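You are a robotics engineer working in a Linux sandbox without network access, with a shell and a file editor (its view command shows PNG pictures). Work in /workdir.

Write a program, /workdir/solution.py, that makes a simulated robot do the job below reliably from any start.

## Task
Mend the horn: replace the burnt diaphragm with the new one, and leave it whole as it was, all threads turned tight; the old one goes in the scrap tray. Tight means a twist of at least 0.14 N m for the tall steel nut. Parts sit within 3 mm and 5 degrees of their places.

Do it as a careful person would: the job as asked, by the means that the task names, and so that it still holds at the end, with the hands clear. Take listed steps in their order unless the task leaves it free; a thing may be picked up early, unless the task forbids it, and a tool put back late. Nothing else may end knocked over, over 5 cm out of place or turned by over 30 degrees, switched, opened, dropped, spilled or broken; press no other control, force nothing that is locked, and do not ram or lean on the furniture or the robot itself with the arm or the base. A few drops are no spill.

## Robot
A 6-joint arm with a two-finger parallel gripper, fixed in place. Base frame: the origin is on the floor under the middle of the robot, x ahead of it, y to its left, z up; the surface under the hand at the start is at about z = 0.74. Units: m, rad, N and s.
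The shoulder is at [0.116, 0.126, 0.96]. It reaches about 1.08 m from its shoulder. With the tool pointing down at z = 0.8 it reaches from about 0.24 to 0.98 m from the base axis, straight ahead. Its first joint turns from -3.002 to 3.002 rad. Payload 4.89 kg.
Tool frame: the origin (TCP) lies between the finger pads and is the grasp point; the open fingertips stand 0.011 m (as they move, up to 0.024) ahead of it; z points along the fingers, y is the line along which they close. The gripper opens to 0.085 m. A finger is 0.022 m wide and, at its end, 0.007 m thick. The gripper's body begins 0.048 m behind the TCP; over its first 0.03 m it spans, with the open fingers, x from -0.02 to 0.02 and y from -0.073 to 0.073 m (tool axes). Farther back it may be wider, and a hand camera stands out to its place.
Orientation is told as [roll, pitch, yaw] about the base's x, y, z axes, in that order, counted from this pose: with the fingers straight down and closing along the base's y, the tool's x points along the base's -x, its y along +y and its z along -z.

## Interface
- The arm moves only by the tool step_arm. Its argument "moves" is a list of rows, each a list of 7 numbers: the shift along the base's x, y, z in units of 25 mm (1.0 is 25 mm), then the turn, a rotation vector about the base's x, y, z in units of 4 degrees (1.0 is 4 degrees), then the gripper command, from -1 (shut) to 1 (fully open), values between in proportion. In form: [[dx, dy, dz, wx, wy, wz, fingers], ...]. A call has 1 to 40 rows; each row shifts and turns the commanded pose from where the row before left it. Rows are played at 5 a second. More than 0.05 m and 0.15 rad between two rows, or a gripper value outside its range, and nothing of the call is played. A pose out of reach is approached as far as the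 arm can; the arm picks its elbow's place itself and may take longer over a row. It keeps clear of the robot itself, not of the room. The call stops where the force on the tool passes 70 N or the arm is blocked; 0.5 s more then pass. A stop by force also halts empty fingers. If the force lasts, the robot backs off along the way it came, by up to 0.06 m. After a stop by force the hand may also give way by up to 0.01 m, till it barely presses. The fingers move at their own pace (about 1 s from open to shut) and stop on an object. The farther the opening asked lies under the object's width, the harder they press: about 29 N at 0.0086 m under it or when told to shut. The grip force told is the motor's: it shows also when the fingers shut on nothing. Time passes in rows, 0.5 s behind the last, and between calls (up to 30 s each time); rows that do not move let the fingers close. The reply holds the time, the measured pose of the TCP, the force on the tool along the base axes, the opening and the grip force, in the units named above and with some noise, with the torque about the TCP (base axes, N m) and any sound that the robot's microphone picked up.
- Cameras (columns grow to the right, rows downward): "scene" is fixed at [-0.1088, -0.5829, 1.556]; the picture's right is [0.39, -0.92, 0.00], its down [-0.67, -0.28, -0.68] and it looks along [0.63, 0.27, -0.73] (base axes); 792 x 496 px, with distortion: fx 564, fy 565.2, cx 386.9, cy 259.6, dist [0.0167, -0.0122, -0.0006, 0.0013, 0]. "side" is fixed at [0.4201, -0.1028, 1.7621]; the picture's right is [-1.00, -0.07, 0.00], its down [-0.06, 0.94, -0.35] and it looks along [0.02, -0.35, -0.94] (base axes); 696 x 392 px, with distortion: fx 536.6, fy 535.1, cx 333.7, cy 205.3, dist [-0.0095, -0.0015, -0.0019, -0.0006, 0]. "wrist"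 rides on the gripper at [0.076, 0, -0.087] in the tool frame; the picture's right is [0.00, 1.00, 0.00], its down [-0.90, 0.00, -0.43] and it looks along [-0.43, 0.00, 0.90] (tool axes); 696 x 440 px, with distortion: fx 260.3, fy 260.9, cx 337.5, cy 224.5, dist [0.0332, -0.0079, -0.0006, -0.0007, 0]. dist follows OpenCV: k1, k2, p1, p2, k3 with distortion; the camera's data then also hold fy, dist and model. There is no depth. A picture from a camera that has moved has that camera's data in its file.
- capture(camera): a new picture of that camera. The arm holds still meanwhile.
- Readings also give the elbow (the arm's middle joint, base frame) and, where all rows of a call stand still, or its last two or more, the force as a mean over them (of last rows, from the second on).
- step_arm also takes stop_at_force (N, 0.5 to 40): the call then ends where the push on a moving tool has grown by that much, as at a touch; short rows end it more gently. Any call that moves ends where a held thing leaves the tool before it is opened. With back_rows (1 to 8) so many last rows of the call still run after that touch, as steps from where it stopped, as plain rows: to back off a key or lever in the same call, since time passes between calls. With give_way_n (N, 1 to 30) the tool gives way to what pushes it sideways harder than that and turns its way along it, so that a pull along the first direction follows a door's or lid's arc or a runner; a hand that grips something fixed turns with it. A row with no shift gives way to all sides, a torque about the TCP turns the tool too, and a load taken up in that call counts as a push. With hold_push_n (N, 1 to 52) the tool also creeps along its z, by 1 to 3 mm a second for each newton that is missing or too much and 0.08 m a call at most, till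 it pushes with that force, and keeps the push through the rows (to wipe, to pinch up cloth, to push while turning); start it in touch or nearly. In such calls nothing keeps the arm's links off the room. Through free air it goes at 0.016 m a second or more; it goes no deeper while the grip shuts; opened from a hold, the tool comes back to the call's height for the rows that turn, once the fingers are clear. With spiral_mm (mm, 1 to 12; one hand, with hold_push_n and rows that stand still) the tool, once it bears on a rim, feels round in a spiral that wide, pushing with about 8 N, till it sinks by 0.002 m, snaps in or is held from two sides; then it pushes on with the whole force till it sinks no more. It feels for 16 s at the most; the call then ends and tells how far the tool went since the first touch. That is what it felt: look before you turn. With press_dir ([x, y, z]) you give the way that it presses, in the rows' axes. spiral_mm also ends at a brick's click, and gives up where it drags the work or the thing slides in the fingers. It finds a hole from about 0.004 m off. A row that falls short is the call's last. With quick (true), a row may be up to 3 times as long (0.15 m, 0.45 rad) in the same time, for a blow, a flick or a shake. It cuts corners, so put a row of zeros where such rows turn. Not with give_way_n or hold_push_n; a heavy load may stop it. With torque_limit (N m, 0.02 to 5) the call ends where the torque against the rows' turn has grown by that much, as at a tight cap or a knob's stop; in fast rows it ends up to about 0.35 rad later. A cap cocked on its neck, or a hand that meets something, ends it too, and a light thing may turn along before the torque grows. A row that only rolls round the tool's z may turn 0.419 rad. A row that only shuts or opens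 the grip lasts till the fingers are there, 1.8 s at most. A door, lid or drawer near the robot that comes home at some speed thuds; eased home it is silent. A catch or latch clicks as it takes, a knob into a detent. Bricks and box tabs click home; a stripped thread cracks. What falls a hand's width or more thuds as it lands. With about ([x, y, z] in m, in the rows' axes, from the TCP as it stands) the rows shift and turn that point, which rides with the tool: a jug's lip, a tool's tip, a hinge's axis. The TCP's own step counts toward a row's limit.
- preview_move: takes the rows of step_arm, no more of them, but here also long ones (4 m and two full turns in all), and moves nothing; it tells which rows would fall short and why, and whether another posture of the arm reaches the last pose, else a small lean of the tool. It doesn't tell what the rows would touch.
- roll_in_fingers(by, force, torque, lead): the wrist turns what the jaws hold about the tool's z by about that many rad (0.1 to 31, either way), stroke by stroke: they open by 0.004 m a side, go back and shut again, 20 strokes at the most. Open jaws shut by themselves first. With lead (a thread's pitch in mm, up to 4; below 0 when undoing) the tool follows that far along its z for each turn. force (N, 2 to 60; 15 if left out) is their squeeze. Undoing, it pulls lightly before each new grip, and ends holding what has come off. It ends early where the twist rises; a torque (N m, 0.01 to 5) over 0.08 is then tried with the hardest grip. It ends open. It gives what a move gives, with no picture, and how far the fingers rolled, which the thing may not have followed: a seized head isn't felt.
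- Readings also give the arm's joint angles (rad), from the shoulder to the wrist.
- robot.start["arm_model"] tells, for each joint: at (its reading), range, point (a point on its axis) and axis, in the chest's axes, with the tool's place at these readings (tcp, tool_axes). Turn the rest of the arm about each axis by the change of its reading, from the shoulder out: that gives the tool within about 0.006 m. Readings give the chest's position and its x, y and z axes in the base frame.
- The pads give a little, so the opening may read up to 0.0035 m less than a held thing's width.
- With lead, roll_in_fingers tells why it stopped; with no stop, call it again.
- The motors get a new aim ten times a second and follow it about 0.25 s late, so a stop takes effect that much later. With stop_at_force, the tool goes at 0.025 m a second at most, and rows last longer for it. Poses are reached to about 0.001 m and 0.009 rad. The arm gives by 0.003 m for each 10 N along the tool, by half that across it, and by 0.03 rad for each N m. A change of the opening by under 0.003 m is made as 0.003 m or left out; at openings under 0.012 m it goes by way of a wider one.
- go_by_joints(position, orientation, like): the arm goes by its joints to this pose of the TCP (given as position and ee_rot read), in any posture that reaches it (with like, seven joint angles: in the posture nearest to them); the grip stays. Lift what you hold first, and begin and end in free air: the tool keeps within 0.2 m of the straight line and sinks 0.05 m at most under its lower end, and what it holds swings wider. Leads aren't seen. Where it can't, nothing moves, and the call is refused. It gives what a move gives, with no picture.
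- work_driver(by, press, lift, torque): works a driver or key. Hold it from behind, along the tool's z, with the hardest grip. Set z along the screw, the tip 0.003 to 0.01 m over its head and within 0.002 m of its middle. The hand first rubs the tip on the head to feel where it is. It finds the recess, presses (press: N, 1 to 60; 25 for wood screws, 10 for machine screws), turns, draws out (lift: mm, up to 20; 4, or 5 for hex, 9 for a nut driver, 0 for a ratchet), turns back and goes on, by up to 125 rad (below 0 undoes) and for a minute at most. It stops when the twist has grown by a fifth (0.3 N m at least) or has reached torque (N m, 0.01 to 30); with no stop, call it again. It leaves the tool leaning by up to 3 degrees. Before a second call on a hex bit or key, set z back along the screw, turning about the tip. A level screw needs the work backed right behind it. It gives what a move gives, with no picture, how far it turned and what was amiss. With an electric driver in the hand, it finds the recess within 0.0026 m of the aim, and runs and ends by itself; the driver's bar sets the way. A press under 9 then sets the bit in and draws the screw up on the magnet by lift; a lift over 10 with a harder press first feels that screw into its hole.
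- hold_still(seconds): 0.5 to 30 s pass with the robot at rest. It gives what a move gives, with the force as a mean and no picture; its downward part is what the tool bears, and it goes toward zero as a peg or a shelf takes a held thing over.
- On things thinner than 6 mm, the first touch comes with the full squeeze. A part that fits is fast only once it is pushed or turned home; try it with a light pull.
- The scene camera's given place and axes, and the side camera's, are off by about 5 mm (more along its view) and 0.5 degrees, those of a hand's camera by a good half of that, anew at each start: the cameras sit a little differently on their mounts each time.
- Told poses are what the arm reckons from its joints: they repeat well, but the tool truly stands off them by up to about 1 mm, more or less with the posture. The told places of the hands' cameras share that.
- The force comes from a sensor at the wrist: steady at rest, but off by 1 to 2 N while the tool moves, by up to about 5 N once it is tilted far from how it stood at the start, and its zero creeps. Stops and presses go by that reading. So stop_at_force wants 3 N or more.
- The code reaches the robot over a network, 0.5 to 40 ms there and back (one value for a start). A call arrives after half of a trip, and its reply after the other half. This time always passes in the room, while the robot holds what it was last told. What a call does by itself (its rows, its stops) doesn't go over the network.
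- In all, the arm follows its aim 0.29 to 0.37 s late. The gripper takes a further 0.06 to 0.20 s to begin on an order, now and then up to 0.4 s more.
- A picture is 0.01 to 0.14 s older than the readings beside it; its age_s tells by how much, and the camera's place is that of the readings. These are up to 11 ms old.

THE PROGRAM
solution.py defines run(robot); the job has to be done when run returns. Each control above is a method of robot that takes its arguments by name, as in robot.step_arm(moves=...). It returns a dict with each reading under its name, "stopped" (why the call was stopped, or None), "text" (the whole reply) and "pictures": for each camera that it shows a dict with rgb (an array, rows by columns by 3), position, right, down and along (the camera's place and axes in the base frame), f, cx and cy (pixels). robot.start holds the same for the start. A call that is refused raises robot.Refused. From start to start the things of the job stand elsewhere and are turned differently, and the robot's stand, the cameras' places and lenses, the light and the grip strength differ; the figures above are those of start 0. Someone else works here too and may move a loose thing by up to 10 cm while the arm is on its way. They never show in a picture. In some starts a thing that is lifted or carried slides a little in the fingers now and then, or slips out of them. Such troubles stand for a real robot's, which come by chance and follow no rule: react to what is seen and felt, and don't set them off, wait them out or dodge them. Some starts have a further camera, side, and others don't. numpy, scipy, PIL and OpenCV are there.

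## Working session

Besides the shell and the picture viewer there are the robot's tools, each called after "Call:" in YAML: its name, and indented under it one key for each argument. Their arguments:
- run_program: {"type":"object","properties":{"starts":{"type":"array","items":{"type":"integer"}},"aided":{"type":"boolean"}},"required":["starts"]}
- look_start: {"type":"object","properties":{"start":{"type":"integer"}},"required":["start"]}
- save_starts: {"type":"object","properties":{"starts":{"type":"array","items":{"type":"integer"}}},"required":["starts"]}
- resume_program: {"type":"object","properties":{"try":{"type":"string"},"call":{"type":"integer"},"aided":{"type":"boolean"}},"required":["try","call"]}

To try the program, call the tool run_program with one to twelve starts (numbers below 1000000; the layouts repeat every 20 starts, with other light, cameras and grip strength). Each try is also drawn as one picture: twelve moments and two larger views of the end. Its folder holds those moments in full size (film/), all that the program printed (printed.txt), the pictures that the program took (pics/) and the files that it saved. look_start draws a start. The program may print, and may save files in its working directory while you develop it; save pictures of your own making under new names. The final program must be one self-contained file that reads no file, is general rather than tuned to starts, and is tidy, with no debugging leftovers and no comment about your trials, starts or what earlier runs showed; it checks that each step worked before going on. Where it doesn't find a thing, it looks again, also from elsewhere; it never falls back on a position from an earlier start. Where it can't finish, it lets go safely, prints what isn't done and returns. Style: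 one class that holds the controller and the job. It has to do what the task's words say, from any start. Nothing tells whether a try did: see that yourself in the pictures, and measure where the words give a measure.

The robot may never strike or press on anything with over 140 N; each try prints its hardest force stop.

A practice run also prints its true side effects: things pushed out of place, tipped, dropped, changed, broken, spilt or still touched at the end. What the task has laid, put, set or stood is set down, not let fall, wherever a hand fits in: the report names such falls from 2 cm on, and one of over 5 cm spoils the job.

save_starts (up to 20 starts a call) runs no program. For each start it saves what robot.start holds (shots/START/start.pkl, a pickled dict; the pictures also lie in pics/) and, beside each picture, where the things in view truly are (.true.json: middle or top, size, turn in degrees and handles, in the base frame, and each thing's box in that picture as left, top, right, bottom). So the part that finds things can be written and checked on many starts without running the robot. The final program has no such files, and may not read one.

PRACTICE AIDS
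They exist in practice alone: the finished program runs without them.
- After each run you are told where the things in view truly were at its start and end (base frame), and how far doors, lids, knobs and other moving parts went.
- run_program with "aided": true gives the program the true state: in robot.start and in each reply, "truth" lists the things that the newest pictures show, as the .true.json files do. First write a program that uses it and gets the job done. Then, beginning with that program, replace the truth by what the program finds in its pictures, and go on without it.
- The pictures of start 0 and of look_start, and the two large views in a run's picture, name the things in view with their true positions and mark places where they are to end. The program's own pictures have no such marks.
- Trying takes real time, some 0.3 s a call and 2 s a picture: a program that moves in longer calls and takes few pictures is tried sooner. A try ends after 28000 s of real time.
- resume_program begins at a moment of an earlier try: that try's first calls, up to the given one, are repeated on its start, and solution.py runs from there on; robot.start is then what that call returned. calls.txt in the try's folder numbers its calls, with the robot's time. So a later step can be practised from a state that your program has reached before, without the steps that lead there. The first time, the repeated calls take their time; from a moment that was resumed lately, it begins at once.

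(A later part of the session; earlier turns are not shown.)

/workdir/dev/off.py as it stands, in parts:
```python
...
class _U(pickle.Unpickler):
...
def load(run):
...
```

```bash
cd /workdir && sed -n 860,1300p dev/sol.py
```

```text
        """Looks for a part that is not where it was thought to be: from high up, then from close by."""
        part.lost = True
        self.fingers(0.085)
        for point in self.places_around((self.horn if part.pose is None else part.pose)[:3, 3], 0.22):
            likely = [found for found in self.sightings(part, point, self.bench + HIGH, 0.3) if found.merit > 0.45]
            for spot in (self.middle(part.kind, found.pose) for found in likely[:3]):
                for close in filter(self.good, self.sightings(part, spot, spot[2] + 0.06, 0.012)):
                    part.pose, part.lost = self.at_rest(part.kind, close.pose), False
                    return
        raise RuntimeError(f'{part.name} is nowhere to be seen')

    # ---------------------------------------------------------------- handling parts

    def hull(self, hand, opening):
        """Balls (x, y, z, radius) around the fingers, the gripper, its camera, the wrist and the forearm's end."""
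        gap, tip = opening / 2, -fingertip(opening)
        balls = [(-0.076, 0, 0.087, 0.042), (0, 0, 0.1, 0.05), (0, 0, 0.16, 0.055), (*WRIST, 0.08)]
        for side in (-1, 1):
            balls += [(x, side * (gap + y), tip, 0.001) for x in (-0.011, 0.011) for y in (0, 0.007)]
            balls += [(0, side * (gap + y), tip + z, radius) for y, z, radius in
                      ((0.003, 0.008, 0.006), (0.004, 0.019, 0.013), (0.01, 0.04, 0.02), (0.015, 0.075, 0.03))]
        balls = np.array(balls)
        balls[:, :3] = apply(hand, balls[:, :3])
        left = frame(yaw=self.easy_yaw(hand))[:3, 1]
        inward = np.cross(hand[:3, 2], left)
        knuckle = apply(hand, WRIST) + 0.1 * inward / (norm(inward) + 1e-9)
        return np.vstack([balls] + [(*knuckle - aside * left, 0.08) for aside in (0, 0.065, 0.13, 0.19)])

    def overlap(self, hand, part, opening):
        """How deep the arm's hull reaches into the bench and the things other than the part. Large balls count more."""
        balls = self.hull(hand, opening)
        points, radii = balls[:, :3], balls[:, 3]
        local = apply(inv(self.horn), points)
        rims = points[:, None] + radii[:, None, None] * np.vstack([(0, 0, -1), circle(0.7, -0.7)[::10, :3]])
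        gaps = [local[:, 2] + PLATE - np.interp(abs(local[:, :2]).max(1), *FLARE),
                (rims[..., 2] - self.floor_plan.tops[self.cell(rims)]).min(1) + radii]
        for kind, pose in self.others(part):
            x, y, z = apply(inv(pose), points).T
            for cx, cy, radius, foot, top in kind.solids:
                out, up = np.hypot(x - cx, y - cy) - radius, np.maximum((foot - z) - (kind is HORN), z - top)
                gaps.append(np.hypot(np.maximum(out, 0), np.maximum(up, 0)) + np.minimum(np.maximum(out, up), 0))
        return np.maximum(radii - np.min(gaps, 0), 0) @ (1 + 100 * radii)

    def strain(self, hand, part):
        """What speaks against the hand at that pose: its wrist, things in its way, and grasps that failed there."""
        roll, wrist = abs(self.roll(hand)), norm(apply(hand, WRIST)[:2] - self.axis)
        return (0.3 * roll + 30 * (roll > ROLL) + 30 * (not 0.27 < wrist < 0.88)
                + 400 * self.overlap(hand, part, part.kind.opening)
                + 150 * self.overlap(hand @ frame(z=0.03), part, max(part.kind.opening, 0.06))
                + sum(4 * (apart(hand, other) < 0.03) * max(1 - angle_between(hand, other) / 0.6, 0)
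                      for other in self.foiled))

    @staticmethod
    def resting(kind, in_hand):
        """The most upright way to set down a part that is held so: its pose over the origin with the hand's yaw 0.

        The hand can pitch farther with its camera up than with it down.
        """
        slant = np.arctan2(in_hand[0, 2], in_hand[2, 2])
        pitch, height = min(kind.rests, key=lambda rest: abs(rest[0]) + 9 * (not -0.7 < wrap(rest[0] - slant) < 1.1))
        return frame(z=height, lean=(0, pitch)) @ frame(z=-kind.middle, yaw=heading(frame(lean=(0, -slant)) @ in_hand))

    def square_grasps(self, part, pose):
        """The hand's poses along the part's axis."""
        if part.kind is DIAPHRAGM:
            yaws = [0, np.pi]
            pose = pose @ frame(z=0.008, lean=(np.pi, 0)) if tilt(pose) > np.pi / 2 else pose
        elif part.kind is RING and pose[2, 3] > self.horn[2, 3] - 0.01:
            yaws = heading(self.horn) - heading(pose) + np.array([0, np.pi])
        else:
            yaws = np.arange(0, 2 * np.pi, np.pi / (1.5 if part.kind is COVER else 12))
        return [pose @ frame(z=part.kind.grasp, yaw=yaw) for yaw in yaws if tilt(pose) < 1.1]

    @staticmethod
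    def slanted_grasps(pose):
        """The hand's poses with its fingertips on a nut's head, at any slant to its axis."""
        hands, head = [], apply(pose, np.array([0, 0, 0.024]))
        for lean, count in ((0, 1), (0.3, 8), (0.6, 16), (0.95, 16)):
            for bearing in np.arctan2(pose[1, 2], pose[0, 2]) + np.arange(count) * 2 * np.pi / count:
                back = frame(yaw=bearing, lean=(0, lean))[:3, 2]
                across = np.cross(pose[:3, 2], back)
                for side in (-1, 1) * int(norm(across) > 0.25):
                    hand, y = frame(*head), side * across / norm(across)
                    hand[:3, :3] = np.c_[np.cross(y, back), y, back]
                    hands.append(hand @ frame(x=0.003 * np.sign(hand[2, 0].round(2)), z=0.02))
        return hands

    def best_grasp(self, part, pose):
        """The hand's pose for the part at that pose, and its cost. Those from which it can be stood up are preferred."""
        def cost(hand):
            in_hand = inv(hand) @ pose
            seated = self.horn @ inv(in_hand)
            return (self.strain(hand, part) + 1.5 * tilt(self.resting(part.kind, in_hand)) + 2 * (tilt(in_hand) > 0.1)
                    + tilt(hand) / 2 + (part is self.spare) * abs(self.roll(seated)))
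        hands = self.square_grasps(part, pose)
        if part.kind is NUT and not part.fitted:
            hands += self.slanted_grasps(pose)
        if not hands:
            raise RuntimeError(f'{part.name} lies so that the fingers cannot take it')
        return min((Record(hand=hand, cost=cost(hand)) for hand in hands), key=lambda grasp: grasp.cost)

    def approach(self, part):
        """Brings the open fingers around the part, going by a last close look."""
        for _ in range(4):
            if part.lost:
                self.search(part)
            grasp = inv(part.pose) @ self.best_grasp(part, part.pose).hand
            self.foiled.append(part.pose @ grasp)
            self.opening = max(part.kind.opening, 0.06)
            self.travel(part.pose @ grasp @ frame(z=0.03))
            self.foiled.pop()
            self.fingers(self.opening)
            found = self.measure([self.look()], part, part.pose, reaches=(8, 5, 2.5, 1.5, 1.5))
            if self.good(found):
                before, part.pose = part.pose, found.pose
                if apart(before, part.pose) < 0.004 and angle_between(before, part.pose) < 0.2:
                    break
            elif part.fitted:
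                self.refind_horn()
            else:
                part.lost = True
        else:
            raise RuntimeError(f'{part.name} could not be made out from close by')
        goal = part.pose @ grasp
        self.opening = part.kind.opening
        self.move(goal @ frame(z=0.028))
        if self.feel(goal, 4, 0.004) and norm((self.hand - goal)[:3, 3]) > 0.002:
            self.back_off(part, f'the fingers met something on their way to {part.name}')

    def back_off(self, part, reason):
        self.foiled.append(self.aim)
        self.held = None
        self.fingers(part.kind.opening)
        self.move(self.aim @ frame(z=0.03), 0.01)
        raise RuntimeError(reason)

    def close_on(self, part):
        self.fingers(part.kind.squeeze)
        if not self.gripping(part):
            part.lost = not part.fitted
            self.back_off(part, f'the fingers did not close on {part.name}')

    def take_up(self, part):
        """Lifts the part that the fingers have closed on, unless it turns out to be fast."""
        self.in_hand = inv(self.hand) @ part.pose
        self.in_hand[1, 3] = 0
        self.held, part.fitted, aim = part, False, self.aim
        if self.feel(aim @ frame(z=0.008), 10, 0.001):
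            part.fitted = norm((aim @ self.in_hand - self.horn @ part.seat)[:3, 3]) < 0.008
            part.lost = not part.fitted
            self.move(aim)
            self.back_off(part, f'{part.name} does not come away')
        self.move(aim @ frame(z=0.02), 0.005)
        self.inspect()

    def pick(self, part):
        if self.held is not part:
            self.approach(part)
            self.close_on(part)
            self.take_up(part)

    def pick_square(self, part):
        """Picks the part up as it needs to be held for fitting. Where that fails, it is stood up and taken anew."""
        for _ in range(5):
            self.pick(part)
            if not self.askew:
                return
            self.park()
        raise RuntimeError(f'{part.name} cannot be stood up')

    def inspect(self):
        """Measures how the held part lies in the fingers.

        One camera hardly tells depth, so the part keeps its height in the hand unless it is seen to have slid.
        """
        part, view = self.held, self.look()
        kind = part.kind
        if kind is RING:
            squash = np.r_[1, min(self.width / 0.056, 1), 1]
            kind = Record(edges=kind.edges * np.r_[squash, squash, 1], solids=[(0, 0, 0.028 * squash[1], 0, 0.01)],
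                          paint={name: points[:, :3] * squash for name, points in kind.paint.items()}, turns=0)
            self.in_hand = self.in_hand @ frame(yaw=-heading(self.in_hand))
        before, axes = self.hand @ self.in_hand, self.hand[:3, :3]

        def fit(guess, spread):
            found = self.fit([view], kind, guess, spread * (1, 1, 1, 1, 1, kind.turns > 0), axes=axes)
            return self.turned([view], kind, found, spread, 0.3, axes=axes)
        likeliest = self.best_of(view, kind, [
            nudged(before, np.array([x, 0, z, 0, pitch, 0]), axes) for x in np.linspace(-0.006, 0.006, 9)
            for z in np.linspace(-0.01, 0.01, 15) for pitch in np.linspace(-0.24, 0.24, 9)], 80).pose
        found, slid = fit(before, STEADY), max(fit(before, SLID), fit(likeliest, SLID), key=lambda one: one.shape)
        sunk = (before - slid.pose)[:3, 3] @ axes[:, 2]
        if slid.shape > found.shape + 0.06 or apart(found.pose, before) > 0.0015 or sunk > 0.002:
            found = slid
        if self.good(found):
            part.pose = found.pose
            self.in_hand = inv(self.hand) @ found.pose
        off_axis = max(norm(apply(self.in_hand, np.array([0, 0, z]))[:2]) for z in (0, 0.03))
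        self.askew = not self.good(found) or tilt(self.in_hand) > 0.3 or (part.kind is NUT and off_axis > 0.0025)

    def hand_for(self, pose):
        """The hand's pose that brings the held part to that pose."""
        return pose @ inv(self.in_hand)

    def let_go(self):
        part, self.held = self.held, None
        self.fingers(part.kind.opening)
        self.rise(0.03)

    def set_down(self, point):
        """Sets the held part down on the level top at the point, as upright as may be, and sees that it stays."""
        part = self.held
        rest = self.resting(part.kind, self.in_hand)

        def cost(pose):
            return self.strain(self.hand_for(pose), part) + (self.best_grasp(part, pose).cost if tilt(pose) > 0.1 else 0)
        pose = min((frame(*point, self.easy_yaw(frame(*point)) + k * np.pi / 6) @ rest for k in range(12)), key=cost)
        self.travel(frame(z=0.018) @ self.hand_for(pose))
        self.inspect()
        self.move(frame(z=0.012) @ self.hand_for(pose), 0.003)
        if not self.lower(0.022):
            raise RuntimeError(f'{part.name} met nothing to stand on')
        pose[:2, 3] = part.pose[:2, 3]
        self.let_go()
        self.fingers(max(part.kind.opening, 0.06))
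        found = self.measure([self.look()], part, pose)
        part.pose, part.lost = (found.pose, False) if self.good(found) else (pose, True)
        if part.lost:
            raise RuntimeError(f'{part.name} does not stand where it was set down')

    def park(self):
        """Sets the held part down on a spot of the bench that is seen to be bare."""
        part = self.held
        for _ in range(6):
            spot = self.free_spot(part)
            self.travel(self.over(spot, self.bench + CRUISE, 0.04))
            view, points = self.look(), self.floor_plan.points
            near = np.flatnonzero(norm(points - spot, axis=1) < 0.12)
            near = near[self.in_sight(view, points[near], self.others())]
            self.floor_plan.free[near] = self.bare(view, points[near][:, None])[:, 0]
            under = norm(points - spot, axis=1) < part.kind.radius + 0.02
            if self.floor_plan.free[under].mean() > 0.97:
                return self.set_down(spot)
        raise RuntimeError(f'there is no room on the bench for {part.name}')

    def bring_to_seat(self, part):
        """Carries the held part over its seat, measuring the horn and the part on the way."""
        yaw = heading(self.in_hand)
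        if part.kind.turns:
            yaw = 2 * np.pi / part.kind.turns * round(yaw * part.kind.turns / 2 / np.pi)
        seat = part.seat @ frame(yaw=yaw)
        self.travel(self.over(self.horn[:3, 3], self.bench + CRUISE, 0.04, heading(self.hand_for(self.horn @ seat))))
        self.check_horn()
        self.travel(frame(z=part.kind.catch + 0.02) @ self.hand_for(self.horn @ seat))
        self.inspect()
        if self.askew:
            raise RuntimeError(f'{part.name} has slid in the fingers')
        return self.horn @ seat

    def feel_in(self, part, seat):
        """Lowers the held part onto its pins or studs, trying around, till it is home."""
        around = [(0, 0)] + [(radius * np.cos(a), radius * np.sin(a)) for radius, count in ((0.0008, 6), (0.0016, 10))
                             for a in np.arange(count) * 2 * np.pi / count]
        for x, y in around:
            self.settle(self.hand_for(frame(x, y, part.kind.catch + 0.003) @ seat), part.kind.grasp)
            self.lower(part.kind.catch + 0.007)
            if part is self.cover and COVER.play < part.pose[2, 3] - seat[2, 3] < part.kind.catch - 0.002:
                self.play([self.aim] * 3, hold_push_n=12, spiral_mm=2)
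            if part.pose[2, 3] - seat[2, 3] < part.kind.play:
                return
            self.rise(seat[2, 3] + part.kind.catch + 0.005 - part.pose[2, 3])
            self.inspect()
        self.askew = True
        raise RuntimeError(f'{part.name} does not go into its place')

    # ---------------------------------------------------------------- threads

    def on_thread(self):
        """Tells by a light pull whether the gripped nut is on its thread. If not, it stays lifted."""
        aim, height = self.aim, self.hand[2, 3]
        self.rise(0.003, 0.0015)
        if self.hand[2, 3] - height > 0.002:
            return False
        self.move(aim)
        return True

    def regrip(self, roll):
        """Lets go of a nut on its thread, turns the last joint to that angle and grips again."""
        self.fingers(NUT.opening)
        self.spin(self.joints[-1] - roll + 1e-3)
        self.fingers(0)

    def unscrew(self, nut):
        self.approach(nut)
        self.close_on(nut)
        for stroke in range(12):
            self.regrip(ROLL)
            stopped, _ = self.spin(2 * ROLL, climb=PITCH * ROLL / np.pi)
            if stopped:
                raise RuntimeError(stopped)
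            height = self.hand[2, 3]
            if stroke > 1 and not self.on_thread():
                nut.pose = self.hand @ frame(z=(self.horn @ nut.seat)[2, 3] + THREAD - height)
                return self.take_up(nut)
        raise RuntimeError(f'{nut.name} does not come off')

    def start_thread(self, nut):
        """Sets the held nut on its stud and gives it a first turn."""
        start = frame(z=THREAD) @ self.bring_to_seat(nut)
        start = start @ frame(yaw=self.roll(self.hand_for(start)) + ROLL)
        self.feel_in(nut, start)
        self.move(frame(z=-0.0007) @ self.aim)
        self.spin(self.joints[-1] - ROLL, 0.3, -PITCH * ROLL / np.pi)
        if not self.on_thread():
            self.rise(0.015)
            self.askew = True
            raise RuntimeError(f'{nut.name} has not caught its thread')
        self.held, nut.fitted = None, True
        nut.pose = self.horn @ nut.seat
        self.fingers(NUT.opening)
        self.move(frame(*nut.pose[:2, 3], nut.pose[2, 3] + THREAD + NUT.grasp, heading(self.aim)))

    def draw_tight(self, nut):
        """Turns the nut between the open fingers down its thread till it is tight."""
        lowest = (self.horn @ nut.seat)[2, 3] + NUT.grasp
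        for _ in range(12):
            self.regrip(-ROLL)
            drop = np.clip(self.aim[2, 3] - lowest, 0, PITCH * ROLL / np.pi)
            stopped, _ = self.spin(self.joints[-1] - ROLL, 0.3, -drop, torque_limit=0.08)
            if stopped and self.takes_twist():
                return
        raise RuntimeError(f'{nut.name} does not draw tight')

    def takes_twist(self):
        """Turns the nut on in small steps. Tells whether it bore the full twist.

        A weak grip rides over the nut's corners before that; then it must have borne nearly as much twice.
        """
        self.fingers(NUT.opening)
        self.spin(self.joints[-1] + 1.0)
        unloaded = [self.twist for _ in range(3) if not self.play([self.aim])]
        self.fingers(0)
        twists = []
        while len(twists) < 20 and max(twists, default=0) < TIGHT:
            self.spin(-0.06, 0.03)
            twists.append(self.twist - np.mean(unloaded))
        self.fingers(NUT.opening)
        return max(twists) >= TIGHT or sorted(twists)[-2] >= 0.8 * TIGHT

    # ---------------------------------------------------------------- the job

    def take_off(self, part):
        if part.fitted and part.kind is NUT:
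            self.unscrew(part)
        else:
            self.pick(part)
        self.park()

    def scrap(self):
        self.pick(self.burnt)
        self.find_tray()
        self.set_down(self.tray)

    def put_on(self, part):
        self.pick_square(part)
        seat = self.bring_to_seat(part)
        self.feel_in(part, seat)
        self.let_go()
        self.fingers(0.085)
        found = self.measure([self.look()], part, seat)
        if not self.good(found) or apart(found.pose, seat) > 0.002:
            part.lost = True
            raise RuntimeError(f'{part.name} is not seen in its place')
        part.pose, part.fitted = self.horn @ part.seat, True

    def screw_on(self, nut):
        if nut.fitted:
            self.approach(nut)
        else:
            self.pick_square(nut)
            self.start_thread(nut)
        self.draw_tight(nut)
        self.rise(0.03)

    def check_tight(self, nut):
        self.approach(nut)
        if not self.takes_twist():
            self.draw_tight(nut)
        self.rise(0.03)

    def attempt(self, step):
        """Runs a step till it works. Returns None, or what stood in its way last."""
        for _ in range(10):
            try:
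                step()
                return None
            except (RuntimeError, self.robot.Refused) as trouble:
                reason = str(trouble)
                print('Trying again:', reason)
        return reason

    def run(self):
        steps = [('finding the horn', self.survey), ('finding the new diaphragm', partial(self.search, self.spare)),
                 ('finding the scrap tray', self.find_tray)]
        steps += [(f'taking off {part.name}', partial(self.take_off, part))
                  for part in (*self.nuts, self.cover, self.ring)]
        steps += [('scrapping the burnt diaphragm', self.scrap)]
        steps += [(f'putting on {part.name}', partial(self.put_on, part))
                  for part in (self.spare, self.ring, self.cover)]
        steps += [(f'screwing on {nut.name}', partial(self.screw_on, nut)) for nut in self.nuts]
        steps += [(f'checking {nut.name}', partial(self.check_tight, nut)) for nut in self.nuts]
        for number, (_, step) in enumerate(steps):
            reason = self.attempt(step)
            if reason:
                print(f'Stopped: {reason}. Not done:', ', '.join(name for name, _ in steps[number:]))
                if self.held:
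                    self.attempt(self.park)
                break
        else:
            print('The horn is mended.')
        self.attempt(lambda: self.rise(max(self.bench + HIGH - self.aim[2, 3], 0), 0.025))


def run(robot):
    HornMender(robot).run()
```

```bash
cd /workdir && cat dev/dbg.py && cat dev/mk.sh dev/ev.sh dev/lg.sh && cat dev/off.py && ls tries 2>/dev/null | tail; ls; nproc
```

```text
# ------------------------------------------------------------------ DEV ONLY
import pickle, inspect as _insp, traceback
np.set_printoptions(linewidth=200, suppress=True, precision=2)
_LOG = open('log.txt', 'w')
def log(*a): print(*a, file=_LOG); _LOG.flush()
def _stack(n=2, m=7): return '<'.join(f.function for f in _insp.stack()[n:m] if f.function not in ('attempt', 'run', '<module>', 'wrapper'))
_NAMES = {id(NUT): 'steel nut', id(COVER): 'cover', id(RING): 'damping', id(DIAPHRAGM): 'diaphragm'}
_VIEWS = {}; _SIGHTS = []
class Proxy:
    def __init__(s, r): s.r = r; s.start = r.start; s.Refused = r.Refused; s.n = 0; s.t = 0; s.truth = r.start.get('truth', [])
    def step_arm(s, **k):
        o = s.r.step_arm(**k); s.n += 1; s.t = o['time_s']
        extra = [l for l in o['text'].split('\n') if l.split(':')[0] not in ('time_s','position','ee_rot','force','wrist_torque','grip_width','grip_force','elbow','chest position','chest axes','joint angles','mean force','hardest press of base, trunk or arm so far','stops so far',"joints allow a turn about the tool's z of")]
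        log(s.n, s.t, _stack(3, 7), len(k['moves']), 'p', o['position'], 'r', o['ee_rot'], 'q', o['joint angles'][-1], 'F', o['force'], 'Tz', o['wrist_torque'][2], 'w', o['grip_width'], o['grip_force'], *(['!!', extra] if extra else []))
        return o
    def capture(s, camera):
        o = s.r.capture(camera=camera); s.n += 1; s.truth = o.get('truth', [])
        log(s.n, s.t, 'CAPTURE', _stack(3, 7), '; '.join('%s %s y%s t%s' % (t['name'].split()[0] + t['name'].split()[-1][:3], t['centre'], t.get('yaw'), t.get('tilt')) for t in s.truth if 'centre' in t and 'leaflet' not in t['name'])[:600])
        return o
INJECT = {}; SALT = 0
class Dev(HornMender):
    drops = 0
    def play(s, poses, **o):
        st = _stack(2, 9)
        if not hasattr(s, 'rng'): s.rng = np.random.default_rng([SALT, int(s.robot.start['pictures']['wrist']['rgb'].sum()) if 'wrist' in s.robot.start.get('pictures', {}) else 0])
        name = s.held and _NAMES[id(s.held.kind)]
        if name and st.startswith('move') and not any(k in st for k in ('feel_in', 'on_thread', 'move<start_thread', 'views_over')) and s.drops < INJECT.get('most', 0) and s.rng.random() < INJECT.get(name, 0):
            s.drops += 1; super().play(poses[:s.rng.integers(1, len(poses))]); part, s.held = s.held, None; opening = s.opening
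            log('DROP', part.name, st, 'from', (inv(s.horn) @ part.pose)[:3, 3] * 1000); s.opening = s.width + 0.008; super().play([s.aim]); s.opening = opening; super().play([s.aim]); s.held = part
            if not s.gripping(part): s.lose()
            return s.play(poses[-1:] * 0 + s.path(poses[-1], 0.02), **o)
        return super().play(poses, **o)
    def view(s, picture, camera):
        v = super().view(picture, camera); v.n = s.robot.n; v.truth = s.robot.truth
        if camera == 'wrist': _VIEWS[v.n] = dict(picture={k: x for k, x in picture.items() if k != 'rgb'}, png=cv2.imencode('.png', picture['rgb'])[1], hand=v.hand, width=v.width, truth=v.truth)
        return v
    def fit(s, views, kind, guess, spread, others=(), **k):
        m0 = s.mount
        f = super().fit(views, kind, guess, spread, others, **k)
        name = _NAMES.get(id(kind)) or ('damping' if len(kind.edges) == len(RING.edges) else 'horn body')
        up = {'steel nut': .0165, 'cover': .019, 'damping': .005, 'diaphragm': .006, 'horn body': -.046}[name]
        c = apply(f.pose, np.array([0, 0, up])); T = [t for t in views[-1].truth if name in t['name'] and 'centre' in t]
        err = ''
        if T:
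            t = min(T, key=lambda t: norm(c - t['centre'])); err = 'ERR %s yaw %.1f tilt %s' % ((c - t['centre']) * 1000, np.degrees(wrap(heading(f.pose) - np.radians(t['yaw'] + 90))), t['tilt'])
        d = inv(guess) @ f.pose
        if 'measure_anyhow' not in _stack(2, 6): log('   FIT', name, _stack(2, 5), 'GOOD' if s.good(f) else 'BAD', 'shape %.2f col %.2f seen %.2f' % (f.shape, f.colour, f.seen), 'd', d[:3, 3] * 1000, np.degrees(Rotation.from_matrix(d[:3, :3]).as_rotvec()), 'tilt %.1f' % np.degrees(tilt(f.pose)), err)
        s.fits.append(dict(n=[v.n for v in views], views=[(v.hand, v.width) for v in views], truth=views[-1].truth, name=name, kind=kind, guess=guess, spread=spread, others=list(others), k=k, mount=m0, mount1=s.mount, found=f, stack=_stack(2, 6)))
        return f
    def measure_anyhow(s, views, part, spot):
        f = super().measure_anyhow(views, part, spot); name = _NAMES[id(part.kind)]; c = s.middle(part.kind, f.pose)
        T = [t for t in views[-1].truth if name in t['name'] and 'centre' in t]; t = min(T, key=lambda t: norm(c - t['centre'])) if T else None
        log('   ANY', part.name, 'spot', (spot * 1000).round(), 'GOOD' if s.good(f) else 'BAD', 'shape %.2f col %.2f seen %.2f' % (f.shape, f.colour, f.seen), 'at', c * 1000, 'tilt %.0f' % np.degrees(tilt(f.pose)), 'true', t and (t['centre'], t['tilt']))
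        return f
    def best_grasp(s, part, pose):
        g = super().best_grasp(part, pose)
        if 'approach' in _stack(2, 3) and (tilt(pose) > 0.05 or g.cost > 2): log('   GRASP', part.name, 'at', (inv(s.horn) @ pose)[:3, 3] * 1000, 'tilt %.0f' % np.degrees(tilt(pose)), 'cost %.1f lean %.2f roll %.1f overlap %.4f' % (g.cost, tilt(g.hand), s.roll(g.hand), s.overlap(g.hand, part, part.kind.opening)))
        return g
    def sightings(s, part, point, height, reach):
        n = s.robot.n; state = pickle.dumps((s.mount, s.bench, s.horn, [(p.pose, p.fitted, p.lost) for p in s.parts]))
        r = super().sightings(part, point, height, reach)
        _SIGHTS.append(dict(n=[k for k in _VIEWS if k > n], part=[p is part for p in s.parts].index(True), point=point, height=height, reach=reach, state=state))
        return r
    def inspect(s):
        before = s.in_hand.copy(); part = s.held
        try: super().inspect()
        finally:
            name = _NAMES[id(part.kind)]; up = {'steel nut': .0165, 'cover': .019, 'damping': .005, 'diaphragm': .006}[name]
            T = [t for t in s.robot.truth if name in t['name'] and 'centre' in t]
            if T:
                t = min(T, key=lambda t: norm(s.hand[:3, 3] - t['centre'])); c = apply(inv(s.hand), np.array(t['centre']))
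                log('   INHAND', name, 'true', c * 1000, 'yaw %.0f tilt %s' % (np.degrees(wrap(np.radians(t['yaw'] + 90) - heading(s.hand))), t['tilt']), 'before', apply(before, np.array([0, 0, up])) * 1000, 'after', apply(s.in_hand, np.array([0, 0, up])) * 1000, 'yaw %.1f tilt %.1f' % (np.degrees(heading(s.in_hand)), np.degrees(tilt(s.in_hand))), 'ASKEW' if s.askew else '')
    def attempt(s, step):
        log('=====', getattr(step, 'func', step).__name__, [a.name for a in getattr(step, 'args', [])])
        def logged():
            try: step()
            except Exception as e:
                log('TROUBLE', repr(e)); raise
        r = super().attempt(logged)
        s.states.append((s.robot.n, {k: v for k, v in pickle.loads(pickle.dumps({k: v for k, v in vars(s).items() if k not in ('robot', 'fits', 'states', 'rng')})).items()}))
        return r
def run(robot):
    d = Dev(Proxy(robot)); d.fits = []; d.states = []
    try: d.run()
    except Exception: traceback.print_exc(); log(traceback.format_exc())
    save(d)
def save(d):
    pickle.dump((d.fits, d.states, _VIEWS), open('fits.pkl', 'wb')); pickle.dump(_SIGHTS, open('sights.pkl', 'wb'))
#!/bin/sh
cd /workdir; cat dev/sol.py dev/dbg.py > solution.py; [ -n "$1" ] && echo "$1" >> solution.py; python -c "import ast;ast.parse(open('solution.py').read())"
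#!/bin/sh
# ev.sh RUN : the notable events of a run
python - "$@" <<'PY' | head -${N:-60}
import sys,re
for run in sys.argv[1:]:
    print('#####',run); n=0
    for l in open(f'/workdir/runs/{run}/log.txt'):
        l=re.sub(r"'hardest press[^']*',? ?|'stops so far[^']*',? ?",'',l.rstrip()).replace(' !! []',''); m=re.match(r'(\d+) ',l)
        if m: n=int(m[1])
        if l.startswith('====='): step=l[6:]; shown=False; continue
        bad=l.startswith(('TROUBLE','DROP','   GRASP')) or 'ASKEW' in l or ('ANY' in l and 'GOOD' in l and 'search' not in step) or (' BAD ' in l and 'FIT' in l and 'inspect' not in l and 'survey' not in l) or 'Traceback' in l or ('!!' in l and not re.search('changed by as much|torque grew|first touch',l))
        if bad:
            if not shown: print('==',step); shown=True
            l=re.sub(r' p \[.*!!',' !!',l); l=re.sub(r' d \[.*\] tilt',' tilt',l) if 'FIT' in l else l
            print(n,re.sub(' +',' ',l)[:170])
PY
#!/bin/sh
# lg.sh run from to [keep]: compact log between two call numbers
python - "$@" <<'PY' | head -${N:-60}
import sys,re
run,a,b=sys.argv[1],int(sys.argv[2]),int(sys.argv[3]); keep=sys.argv[4].split(',') if len(sys.argv)>4 else []
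n=0
for l in open(f'/workdir/runs/{run}/log.txt'):
    l=re.sub(r"'hardest press[^']*',? ?|'stops so far[^']*',? ?",'',l.rstrip()).replace(' !! []',''); m=re.match(r'(\d+) ',l)
    if m: n=int(m[1])
    if not a<=n<=b: continue
    if 'CAPTURE' in l:
        head=l.split(' ')[:4]; ts=l.split(' ',4)[4].split('; ') if len(l.split(' '))>4 else []
        l=' '.join(head)+' '+'; '.join(t for t in ts if any(k in t for k in keep))
    l=re.sub(r'<(logged|take_off|<genexpr>)','',l); l=re.sub(r"; the commanded pose[^'\"]*(row's line[^\"]*)?",'',l); l=l.replace('the force on the tool changed by as much as was asked','touch').replace(', ',' ')
    print(l[:240])
PY
import sys,pickle,json,glob,time,re; sys.path.insert(0,'dev')
from sol import *
import sol
np.set_printoptions(linewidth=200,suppress=True,precision=2)
class Fake:
    Refused=KeyError
    def __init__(s,n): s.start=pickle.load(open(f'shots/{n%20}/start.pkl','rb'))
def mender(n):
    m=HornMender(Fake(n)); v=m.view(m.robot.start['pictures']['wrist'],'wrist'); m.cam=inv(m.hand)@v.told; return m
def vload(m,f,w=.085):
    o=pickle.load(open(f,'rb')); v=m.view(o['pictures']['wrist'],'wrist'); v.hand=v.told@inv(m.cam); v.width=w; v.truth=o.get('truth'); return v
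def overlay(m,v,kind,pose,others=(),size=480):
    e=m.edges_in_sight(v,kind,pose,others); al=m.project(v,apply(pose,kind.edges[:,:3])); uv=m.project(v,apply(pose,e[:,:3]))
    c=(al.min(0)+al.max(0))/2; h=(al.max(0)-al.min(0)).max()/2*1.25+6; k=size/2/h
    M=np.array([[k,0,size/2-k*c[0]],[0,k,size/2-k*c[1]]]); im=cv2.warpAffine((v.rgb[...,::-1]/255)**.65*255,M,(size,size),flags=cv2.INTER_CUBIC).clip(0,255).astype(np.uint8)
    for a in uv: cv2.circle(im,tuple(int(z*16) for z in M@np.r_[a,1]),20,(0,255,0),-1,16,4)
    return im
def sheet(ims,f='dev/a.png',cols=4):
    ims=list(ims)
    while len(ims)%cols: ims.append(ims[0]*0)
    cv2.imwrite(f,np.vstack([np.hstack(ims[i:i+cols]) for i in range(0,len(ims),cols)]))
class _U(pickle.Unpickler):
    def find_class(s,mod,name):
        return getattr(sol,name) if name in ('HornMender',) else super().find_class(mod,name)
def load(run):
    fits,states,views=_U(open(f'runs/{run}/fits.pkl','rb')).load()
    m=HornMender(Fake(int(run.split('start')[1])))
    def view(n):
        d=views[n]; p=dict(d['picture'],rgb=cv2.imdecode(d['png'],1)); v=m.view(p,'wrist'); v.hand=d['hand']; v.width=d['width']; v.truth=d['truth']; v.n=n; return v
    def state(n):
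        st=[s for k,s in states if k<=n][-1]
        for k in ('mount','bench','horn','wood','floor_plan','tray'): setattr(m,k,st[k])
        for a,b in zip(m.parts,st['parts']): a.pose,a.fitted,a.lost=b.pose,b.fitted,b.lost
    return m,fits,view,state,views
dev
pics
runs
shots
solution.py
start0
2
```

```bash
cd /workdir && ls runs | tail -30 | tr '\n' ' ' && cat > dev/t16.py <<'E'
# replay sightings offline
from off import *
import sys
def sights(run):
    m,fits,view,state,views=load(run)
    try: S=pickle.load(open(f'runs/{run}/sights.pkl','rb'))
    except Exception: return
    for s in S:
        if len(s['n'])<3: continue
        st=[x for k,x in _states(run) if k<=s['n'][0]][-1]
        for k in ('wood','floor_plan','tray'): setattr(m,k,st[k])
        m.mount,m.bench,m.horn,ps=pickle.loads(s['state'])
        for a,b in zip(m.parts,ps): a.pose,a.fitted,a.lost=b
        vs=[view(n) for n in s['n'][-3:]]
        yield m,s,vs,m.parts[s['part']]
_c={}
def _states(run):
    import off
    if run not in _c: _c[run]=off._U(open(f'runs/{run}/fits.pkl','rb')).load()[1]
    return _c[run]
NAME={'nut':'steel nut','the cover':'cover','the damping ring':'damping','the burnt diaphragm':'burnt','the new diaphragm':'new'}
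if __name__=='__main__':
    for run in sys.argv[1:]:
        for m,s,vs,part in sights(run):
            print(run,s['n'],part.name,'h %.3f r %.3f'%(s['height'],s['reach']),s['point'])
            if run==sys.argv[1] and s['n'][0]<40: print(vs[-1].truth)
E
python dev/t16.py 022_start1 022_start3 022_start12 | cut -c1-1500 | head -80
```

```text
015_start2 015_start9 016_start9 017_start0 017_start2 017_start3 017_start4 017_start5 017_start9 018_start10 018_start11 018_start12 018_start13 018_start14 018_start15 018_start16 018_start17 018_start4 018_start6 018_start7 018_start8 019_start13 020_start13 021_start13 021_start4 021_start8 022_start1 022_start12 022_start3 022_start5 022_start1 [33, 36, 39] the new diaphragm h 1.050 r 0.300 [0.58 0.31]
[{'name': 'new diaphragm', 'centre': [0.499, 0.159, 0.773], 'size': [0.056, 0.06, 0.018], 'yaw': -89.0, 'tilt': 0, 'foot_top_z': [0.764, 0.782]}, {'name': 'blue rear cover', 'centre': [0.584, 0.31, 0.864], 'size': [0.102, 0.102, 0.038], 'yaw': -90.0, 'tilt': 0, 'foot_top_z': [0.845, 0.883]}, {'name': 'tall steel nut', 'centre': [0.626, 0.31, 0.866], 'size': [0.02, 0.02, 0.033], 'yaw': -90.0, 'tilt': 0, 'foot_top_z': [0.85, 0.883]}, {'name': 'tall steel nut', 'centre': [0.563, 0.347, 0.866], 'size': [0.02, 0.02, 0.033], 'yaw': -90.0, 'tilt': 0, 'foot_top_z': [0.85, 0.883]}, {'name': 'tall steel nut', 'centre': [0.563, 0.274, 0.866], 'size': [0.02, 0.02, 0.033], 'yaw': -90.0, 'tilt': 0, 'foot_top_z': [0.85, 0.883]}, {'name': 'scrap tray', 'top': [0.562, -0.011, 0.744], 'size': [0.124, 0.099], 'yaw': -81.0}, {'name': 'horn body', 'centre': [0.584, 0.31, 0.799], 'size': [0.17, 0.17, 0.118], 'yaw': -90.0, 'tilt': 0, 'foot_top_z': [0.74, 0.858]}, {'name': 'green spares carton', 'centre': [0.499, 0.159, 0.752], 'size': [0.07, 0.07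, 0.024], 'yaw': -114.0, 'tilt': 0, 'foot_top_z': [0.74, 0.764]}, {'name': 'scrap tray', 'centre': [0.562, -0.011, 0.751], 'size': [0.13, 0.105, 0.022], 'yaw': -81.0, 'tilt': 0, 'foot_top_z': [0.74, 0.762]}]
022_start1 [44, 47, 50] the new diaphragm h 0.836 r 0.012 [0.5  0.16 0.78]
022_start1 [107, 110, 113] nut 1 h 1.050 r 0.300 [0.63 0.31]
022_start1 [118, 121, 124] nut 1 h 0.935 r 0.012 [0.63 0.31 0.88]
022_start1 [145, 148, 151] nut 1 h 1.050 r 0.300 [0.56 0.3 ]
022_start1 [156, 159, 162] nut 1 h 0.826 r 0.012 [0.49 0.16 0.77]
022_start1 [168, 171, 174] nut 1 h 0.813 r 0.012 [0.49 0.14 0.75]
022_start1 [180, 183, 186] nut 1 h 0.815 r 0.012 [0.82 0.09 0.75]
022_start1 [191, 194, 197] nut 1 h 1.050 r 0.300 [0.6  0.07]
022_start1 [202, 205, 208] nut 1 h 0.816 r 0.012 [ 0.81 -0.02  0.76]
022_start1 [213, 216, 219] nut 1 h 1.050 r 0.300 [0.39 0.46]
022_start1 [225, 228, 231] nut 1 h 0.830 r 0.012 [0.5  0.26 0.77]
022_start1 [237, 240, 243] nut 1 h 0.918 r 0.012 [0.52 0.33 0.86]
022_start1 [254, 257, 260] nut 1 h 1.050 r 0.300 [0.53 0.3 ]
022_start1 [265, 268, 271] nut 1 h 0.948 r 0.012 [0.56 0.3  0.89]
022_start1 [276, 279, 282] nut 1 h 1.050 r 0.300 [0.58 0.08]
022_start1 [287, 290, 293] nut 1 h 0.827 r 0.012 [0.81 0.07 0.77]
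022_start1 [299, 302, 305] nut 1 h 0.942 r 0.012 [0.56 0.3  0.88]
022_start1 [328, 331, 334] nut 1 h 1.050 r 0.300 [0.44 0.27]
022_start1 [339, 342, 345] nut 1 h 0.821 r 0.012 [0.44 0.27 0.76]
022_start1 [508, 511, 514] the cover h 1.050 r 0.300 [0.58 0.31]
022_start1 [519, 522, 525] the cover h 0.893 r 0.012 [0.58 0.31 0.83]
022_start1 [530, 533, 536] the cover h 1.050 r 0.300 [0.62 0.08]
022_start1 [541, 544, 547] the cover h 0.911 r 0.012 [0.58 0.3  0.85]
022_start1 [552, 555, 558] the cover h 1.050 r 0.300 [0.42 0.47]
022_start1 [563, 566, 569] the cover h 0.882 r 0.012 [0.6  0.3  0.82]
022_start1 [574, 577, 580] the cover h 1.050 r 0.300 [0.43 0.23]
022_start1 [585, 588, 591] the cover h 0.919 r 0.012 [0.58 0.3  0.86]
022_start1 [597, 600, 603] the cover h 1.050 r 0.300 [0.58 0.31]
022_start1 [608, 611, 614] the cover h 0.893 r 0.012 [0.58 0.31 0.83]
022_start1 [619, 622, 625] the cover h 1.050 r 0.300 [0.62 0.08]
022_start1 [630, 633, 636] the cover h 0.916 r 0.012 [0.58 0.3  0.86]
022_start1 [641, 644, 647] the cover h 1.050 r 0.300 [0.42 0.47]
022_start1 [652, 655, 658] the cover h 0.908 r 0.012 [0.58 0.31 0.85]
022_start1 [664, 667, 670] the cover h 1.050 r 0.300 [0.43 0.23]
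022_start1 [675, 678, 681] the cover h 0.921 r 0.012 [0.58 0.3  0.86]
022_start1 [687, 690, 693] the cover h 1.050 r 0.300 [0.58 0.31]
022_start1 [698, 701, 704] the cover h 0.887 r 0.012 [0.58 0.31 0.83]
022_start1 [709, 712, 715] the cover h 1.050 r 0.300 [0.62 0.08]
022_start1 [720, 723, 726] the cover h 0.922 r 0.012 [0.59 0.3  0.86]
022_start1 [731, 734, 737] the cover h 1.050 r 0.300 [0.42 0.47]
022_start1 [742, 745, 748] the cover h 0.910 r 0.012 [0.57 0.32 0.85]
022_start1 [753, 756, 759] the cover h 1.050 r 0.300 [0.43 0.23]
022_start1 [764, 767, 770] the cover h 0.917 r 0.012 [0.58 0.3  0.86]
022_start1 [776, 779, 782] the cover h 1.050 r 0.300 [0.58 0.31]
022_start1 [787, 790, 793] the cover h 0.894 r 0.012 [0.58 0.31 0.83]
022_start1 [798, 801, 804] the cover h 1.050 r 0.300 [0.62 0.08]
022_start1 [809, 812, 815] the cover h 0.916 r 0.012 [0.58 0.3  0.86]
022_start1 [820, 823, 826] the cover h 1.050 r 0.300 [0.42 0.47]
022_start1 [831, 834, 837] the cover h 0.880 r 0.012 [0.58 0.3  0.82]
022_start1 [842, 845, 848] the cover h 1.050 r 0.300 [0.43 0.23]
022_start1 [853, 856, 859] the cover h 0.851 r 0.012 [0.62 0.3  0.79]
022_start3 [33, 36, 39] the new diaphragm h 1.050 r 0.300 [0.58 0.26]
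022_start3 [44, 47, 50] the new diaphragm h 0.836 r 0.012 [0.52 0.07 0.78]
022_start3 [109, 112, 115] nut 1 h 1.050 r 0.300 [0.63 0.26]
022_start3 [120, 123, 126] nut 1 h 0.935 r 0.012 [0.63 0.26 0.88]
022_start3 [146, 149, 152] nut 1 h 1.050 r 0.300 [0.63 0.26]
022_start3 [157, 160, 163] nut 1 h 0.935 r 0.012 [0.63 0.26 0.88]
022_start3 [185, 188, 191] nut 1 h 1.050 r 0.300 [0.42 0.22]
022_start3 [196, 199, 202] nut 1 h 0.821 r 0.012 [0.42 0.21 0.76]
022_start3 [222, 225, 228] nut 1 h 1.050 r 0.300 [0.42 0.21]
022_start3 [233, 236, 239] nut 1 h 0.821 r 0.012 [0.42 0.22 0.76]
022_start3 [425, 428, 431] the damping ring h 1.050 r 0.300 [0.58 0.26]
022_start3 [435, 438, 441] the damping ring h 1.050 r 0.300 [0.61 0.03]
022_start3 [446, 449, 452] the damping ring h 0.918 r 0.012 [0.58 0.26 0.86]
022_start3 [457, 460, 463] the damping ring h 1.050 r 0.300 [0.43 0.43]
022_start3 [468, 471, 474] the damping ring h 0.920 r 0.012 [0.58 0.26 0.86]
022_start3 [479, 482, 485] the damping ring h 1.050 r 0.300 [0.42 0.19]
022_start3 [490, 493, 496] the damping ring h 0.918 r 0.012 [0.58 0.26 0.86]
022_start3 [502, 505, 508] the damping ring h 1.050 r 0.300 [0.58 0.26]
022_start3 [512, 515, 518] the damping ring h 1.050 r 0.300 [0.61 0.03]
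022_start3 [523, 526, 529] the damping ring h 0.919 r 0.012 [0.58 0.26 0.86]
022_start3 [534, 537, 540] the damping ring h 1.050 r 0.300 [0.43 0.43]
022_start3 [545, 548, 551] the damping ring h 0.917 r 0.012 [0.58 0.26 0.86]
022_start3 [556, 559, 562] the damping ring h 1.050 r 0.300 [0.42 0.19]
022_start3 [567, 570, 573] the damping ring h 0.918 r 0.012 [0.58 0.26 0.86]
022_start3 [579, 582, 585] the damping ring h 1.050 r 0.300 [0.58 0.26]
022_start3 [589, 592, 595] the damping ring h 1.050 r 0.300 [0.61 0.03]
022_start3 [600, 603, 606] the damping ring h 0.916 r 0.012 [0.58 0.26 0.86]
```

```bash
cd /workdir && for r in runs/01[5-8]* runs/021*; do grep -B2 -h "TROUBLE.*left the fingers" $r/log.txt 2>/dev/null | grep -v '^--' | grep -v FIT | sed -e 's/ r \[.*Tz/ Tz/' | cut -c1-260 | sed -e "s|^|$(basename $r) |"; done | head -60
```

```text
015_start0 222 391.6 move<rise<travel<park 4 p [0.5982, -0.3016, 0.9448] Tz -0.01 w 0.0 8.9 !! ['stopped in row 4: the held thing left the tool; the commanded pose is now the measured one']
015_start0 TROUBLE RuntimeError('the cover has left the fingers')
015_start9 535 796.3 move<travel<bring_to_seat<screw_on 4 p [0.6388, 0.2659, 0.9463] Tz 0.01 w 0.0 26.2 !! ['stopped in row 4: the held thing left the tool; the commanded pose is now the measured one']
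015_start9 TROUBLE RuntimeError('nut 1 has left the fingers')
017_start0 209 390.7 move<rise<travel<park 4 p [0.5567, -0.3104, 0.9549] Tz -0.02 w 0.0185 29.2
017_start0 210 396.1 move<travel<park<take_off 24 p [0.4299, -0.2983, 0.9548] Tz -0.01 w 0.0 23.0 !! ['heard: thud', 'stopped in row 24: the held thing left the tool; the commanded pose is now the measured one']
017_start0 TROUBLE RuntimeError('nut 3 has left the fingers')
017_start0 284 520.0 move<travel<set_down<park 4 p [0.3967, -0.1462, 0.9548] Tz 0.0 w 0.0473 2.5
017_start0 285 523.2 lower<travel<set_down<park 18 p [0.3968, -0.1457, 0.8872] Tz 0.02 w 0.046 0.0 !! ['heard: thud', 'stopped in row 8: the held thing left the tool; the commanded pose is now the measured one']
017_start0 TROUBLE RuntimeError('the damping ring has left the fingers')
018_start11 260 456.0 move<travel<set_down<park 4 p [0.3691, 0.5091, 0.9547] Tz 0.02 w 0.0475 3.0
018_start11 261 459.3 lower<travel<set_down<park 18 p [0.3689, 0.509, 0.8841] Tz 0.03 w 0.046 0.0 !! ['heard: thud', 'stopped in row 8: the held thing left the tool; the commanded pose is now the measured one']
018_start11 TROUBLE RuntimeError('the damping ring has left the fingers')
018_start15    INHAND steel nut true [ -0.31   0.18 -28.8 ] yaw -60 tilt 0 before [  0.    0.  -28.3] after [  0.5   -0.44 -28.3 ] yaw -0.0 tilt 0.0
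018_start15 92 160.4 move<rise<travel<park 4 p [0.5761, 0.2603, 0.9553] Tz 0.0 w 0.0 22.8 !! ['stopped in row 4: the held thing left the tool; the commanded pose is now the measured one']
018_start15 TROUBLE RuntimeError('nut 1 has left the fingers')
018_start6    INHAND steel nut true [  0.18  -0.14 -28.4 ] yaw -44 tilt 0 before [  0.58  -0.07 -28.5 ] after [  0.55   0.04 -28.5 ] yaw -0.5 tilt 0.3
018_start6 562 999.1 move<rise<travel<bring_to_seat 8 p [0.4179, 0.2604, 0.909] Tz -0.01 w 0.0 32.6 !! ['stopped in row 5: the held thing left the tool; the commanded pose is now the measured one']
018_start6 TROUBLE RuntimeError('nut 3 has left the fingers')
018_start6 587 1047.7 move<rise<travel<bring_to_seat 9 p [0.4185, 0.2591, 0.955] Tz -0.01 w 0.0196 41.2
018_start6 588 1049.4 move<travel<bring_to_seat<start_thread 9 p [0.5761, 0.2212, 0.9551] Tz -0.02 w 0.0 29.9 !! ['heard: thud', 'stopped in row 6: the held thing left the tool; the commanded pose is now the measured one']
018_start6 TROUBLE RuntimeError('nut 3 has left the fingers')
018_start6 640 1119.4 move<travel<refind_horn<check_horn 6 p [0.6407, 0.3285, 1.0407] Tz 0.01 w 0.0 30.5 !! ['stopped in row 6: the held thing left the tool; the commanded pose is now the measured one']
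018_start6 TROUBLE RuntimeError('nut 3 has left the fingers')
018_start8    INHAND steel nut true [  0.45   0.87 -28.7 ] yaw -46 tilt 0 before [ -0.   -0.  -28.3] after [  0.59  -0.41 -28.3 ] yaw 0.0 tilt 0.0
018_start8 91 152.9 move<rise<travel<park 4 p [0.6261, 0.2108, 0.9552] Tz -0.02 w 0.0 21.2 !! ['stopped in row 4: the held thing left the tool; the commanded pose is now the measured one']
018_start8 TROUBLE RuntimeError('nut 1 has left the fingers')
018_start8 285 491.3 move<travel<set_down<park 4 p [0.335, 0.1655, 0.9546] Tz -0.01 w 0.0468 3.3
018_start8 286 497.0 lower<travel<set_down<park 18 p [0.3347, 0.1653, 0.8248] Tz -0.02 w 0.0456 0.1 !! ['stopped in row 14: the held thing left the tool; the commanded pose is now the measured one']
018_start8 TROUBLE RuntimeError('the damping ring has left the fingers')
018_start8    INHAND steel nut true [ -0.41   0.87 -31.01] yaw 69 tilt 8 before [  0.11   0.   -28.34] after [ -2.91  -0.03 -27.76] yaw -15.0 tilt 1.9
018_start8 604 1050.8 move<rise<travel<bring_to_seat 4 p [0.5636, 0.2476, 0.956] Tz -0.02 w 0.0 32.0 !! ['stopped in row 3: the held thing left the tool; the commanded pose is now the measured one']
018_start8 TROUBLE RuntimeError('nut 3 has left the fingers')
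018_start8    INHAND steel nut true [ -0.1    0.74 -31.72] yaw 4 tilt 9 before [ -0.25   0.04 -28.41] after [  1.75  -0.22 -31.54] yaw -75.2 tilt 7.7
018_start8 629 1083.6 move<rise<travel<bring_to_seat 4 p [0.5646, 0.2661, 0.9563] Tz -0.01 w 0.0 31.9 !! ['stopped in row 4: the held thing left the tool; the commanded pose is now the measured one']
018_start8 TROUBLE RuntimeError('nut 3 has left the fingers')
018_start8 654 1116.5 move<rise<travel<bring_to_seat 4 p [0.6145, 0.2654, 0.9552] Tz -0.04 w 0.0184 43.6
018_start8 655 1117.3 move<travel<bring_to_seat<start_thread 4 p [0.6189, 0.2452, 0.9558] Tz -0.05 w 0.0 32.4 !! ['stopped in row 1: the held thing left the tool; the commanded pose is now the measured one']
018_start8 TROUBLE RuntimeError('nut 3 has left the fingers')
021_start13    INHAND steel nut true [  0.06   0.42 -29.  ] yaw -53 tilt 0 before [ -0.    0.  -28.6] after [  0.9   -0.35 -28.6 ] yaw 0.0 tilt 0.0 
021_start13 101 170.6 move<rise<travel<park 4 p [0.6258, 0.2604, 0.9551] Tz -0.01 w 0.0 21.2 !! ['stopped in row 4: the held thing left the tool; the commanded pose is now the measured one']
021_start13 TROUBLE RuntimeError('nut 1 has left the fingers')
021_start8 218 400.0 feel<take_up<unscrew<take_off 8 p [0.563, 0.1741, 0.9115] Tz -0.02 w 0.02 44.1
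021_start8 219 401.3 move<take_up<unscrew<take_off 5 p [0.5631, 0.1742, 0.9232] Tz -0.03 w 0.0 20.7 !! ['stopped in row 5: the held thing left the tool; the commanded pose is now the measured one']
021_start8 TROUBLE RuntimeError('nut 3 has left the fingers')
```

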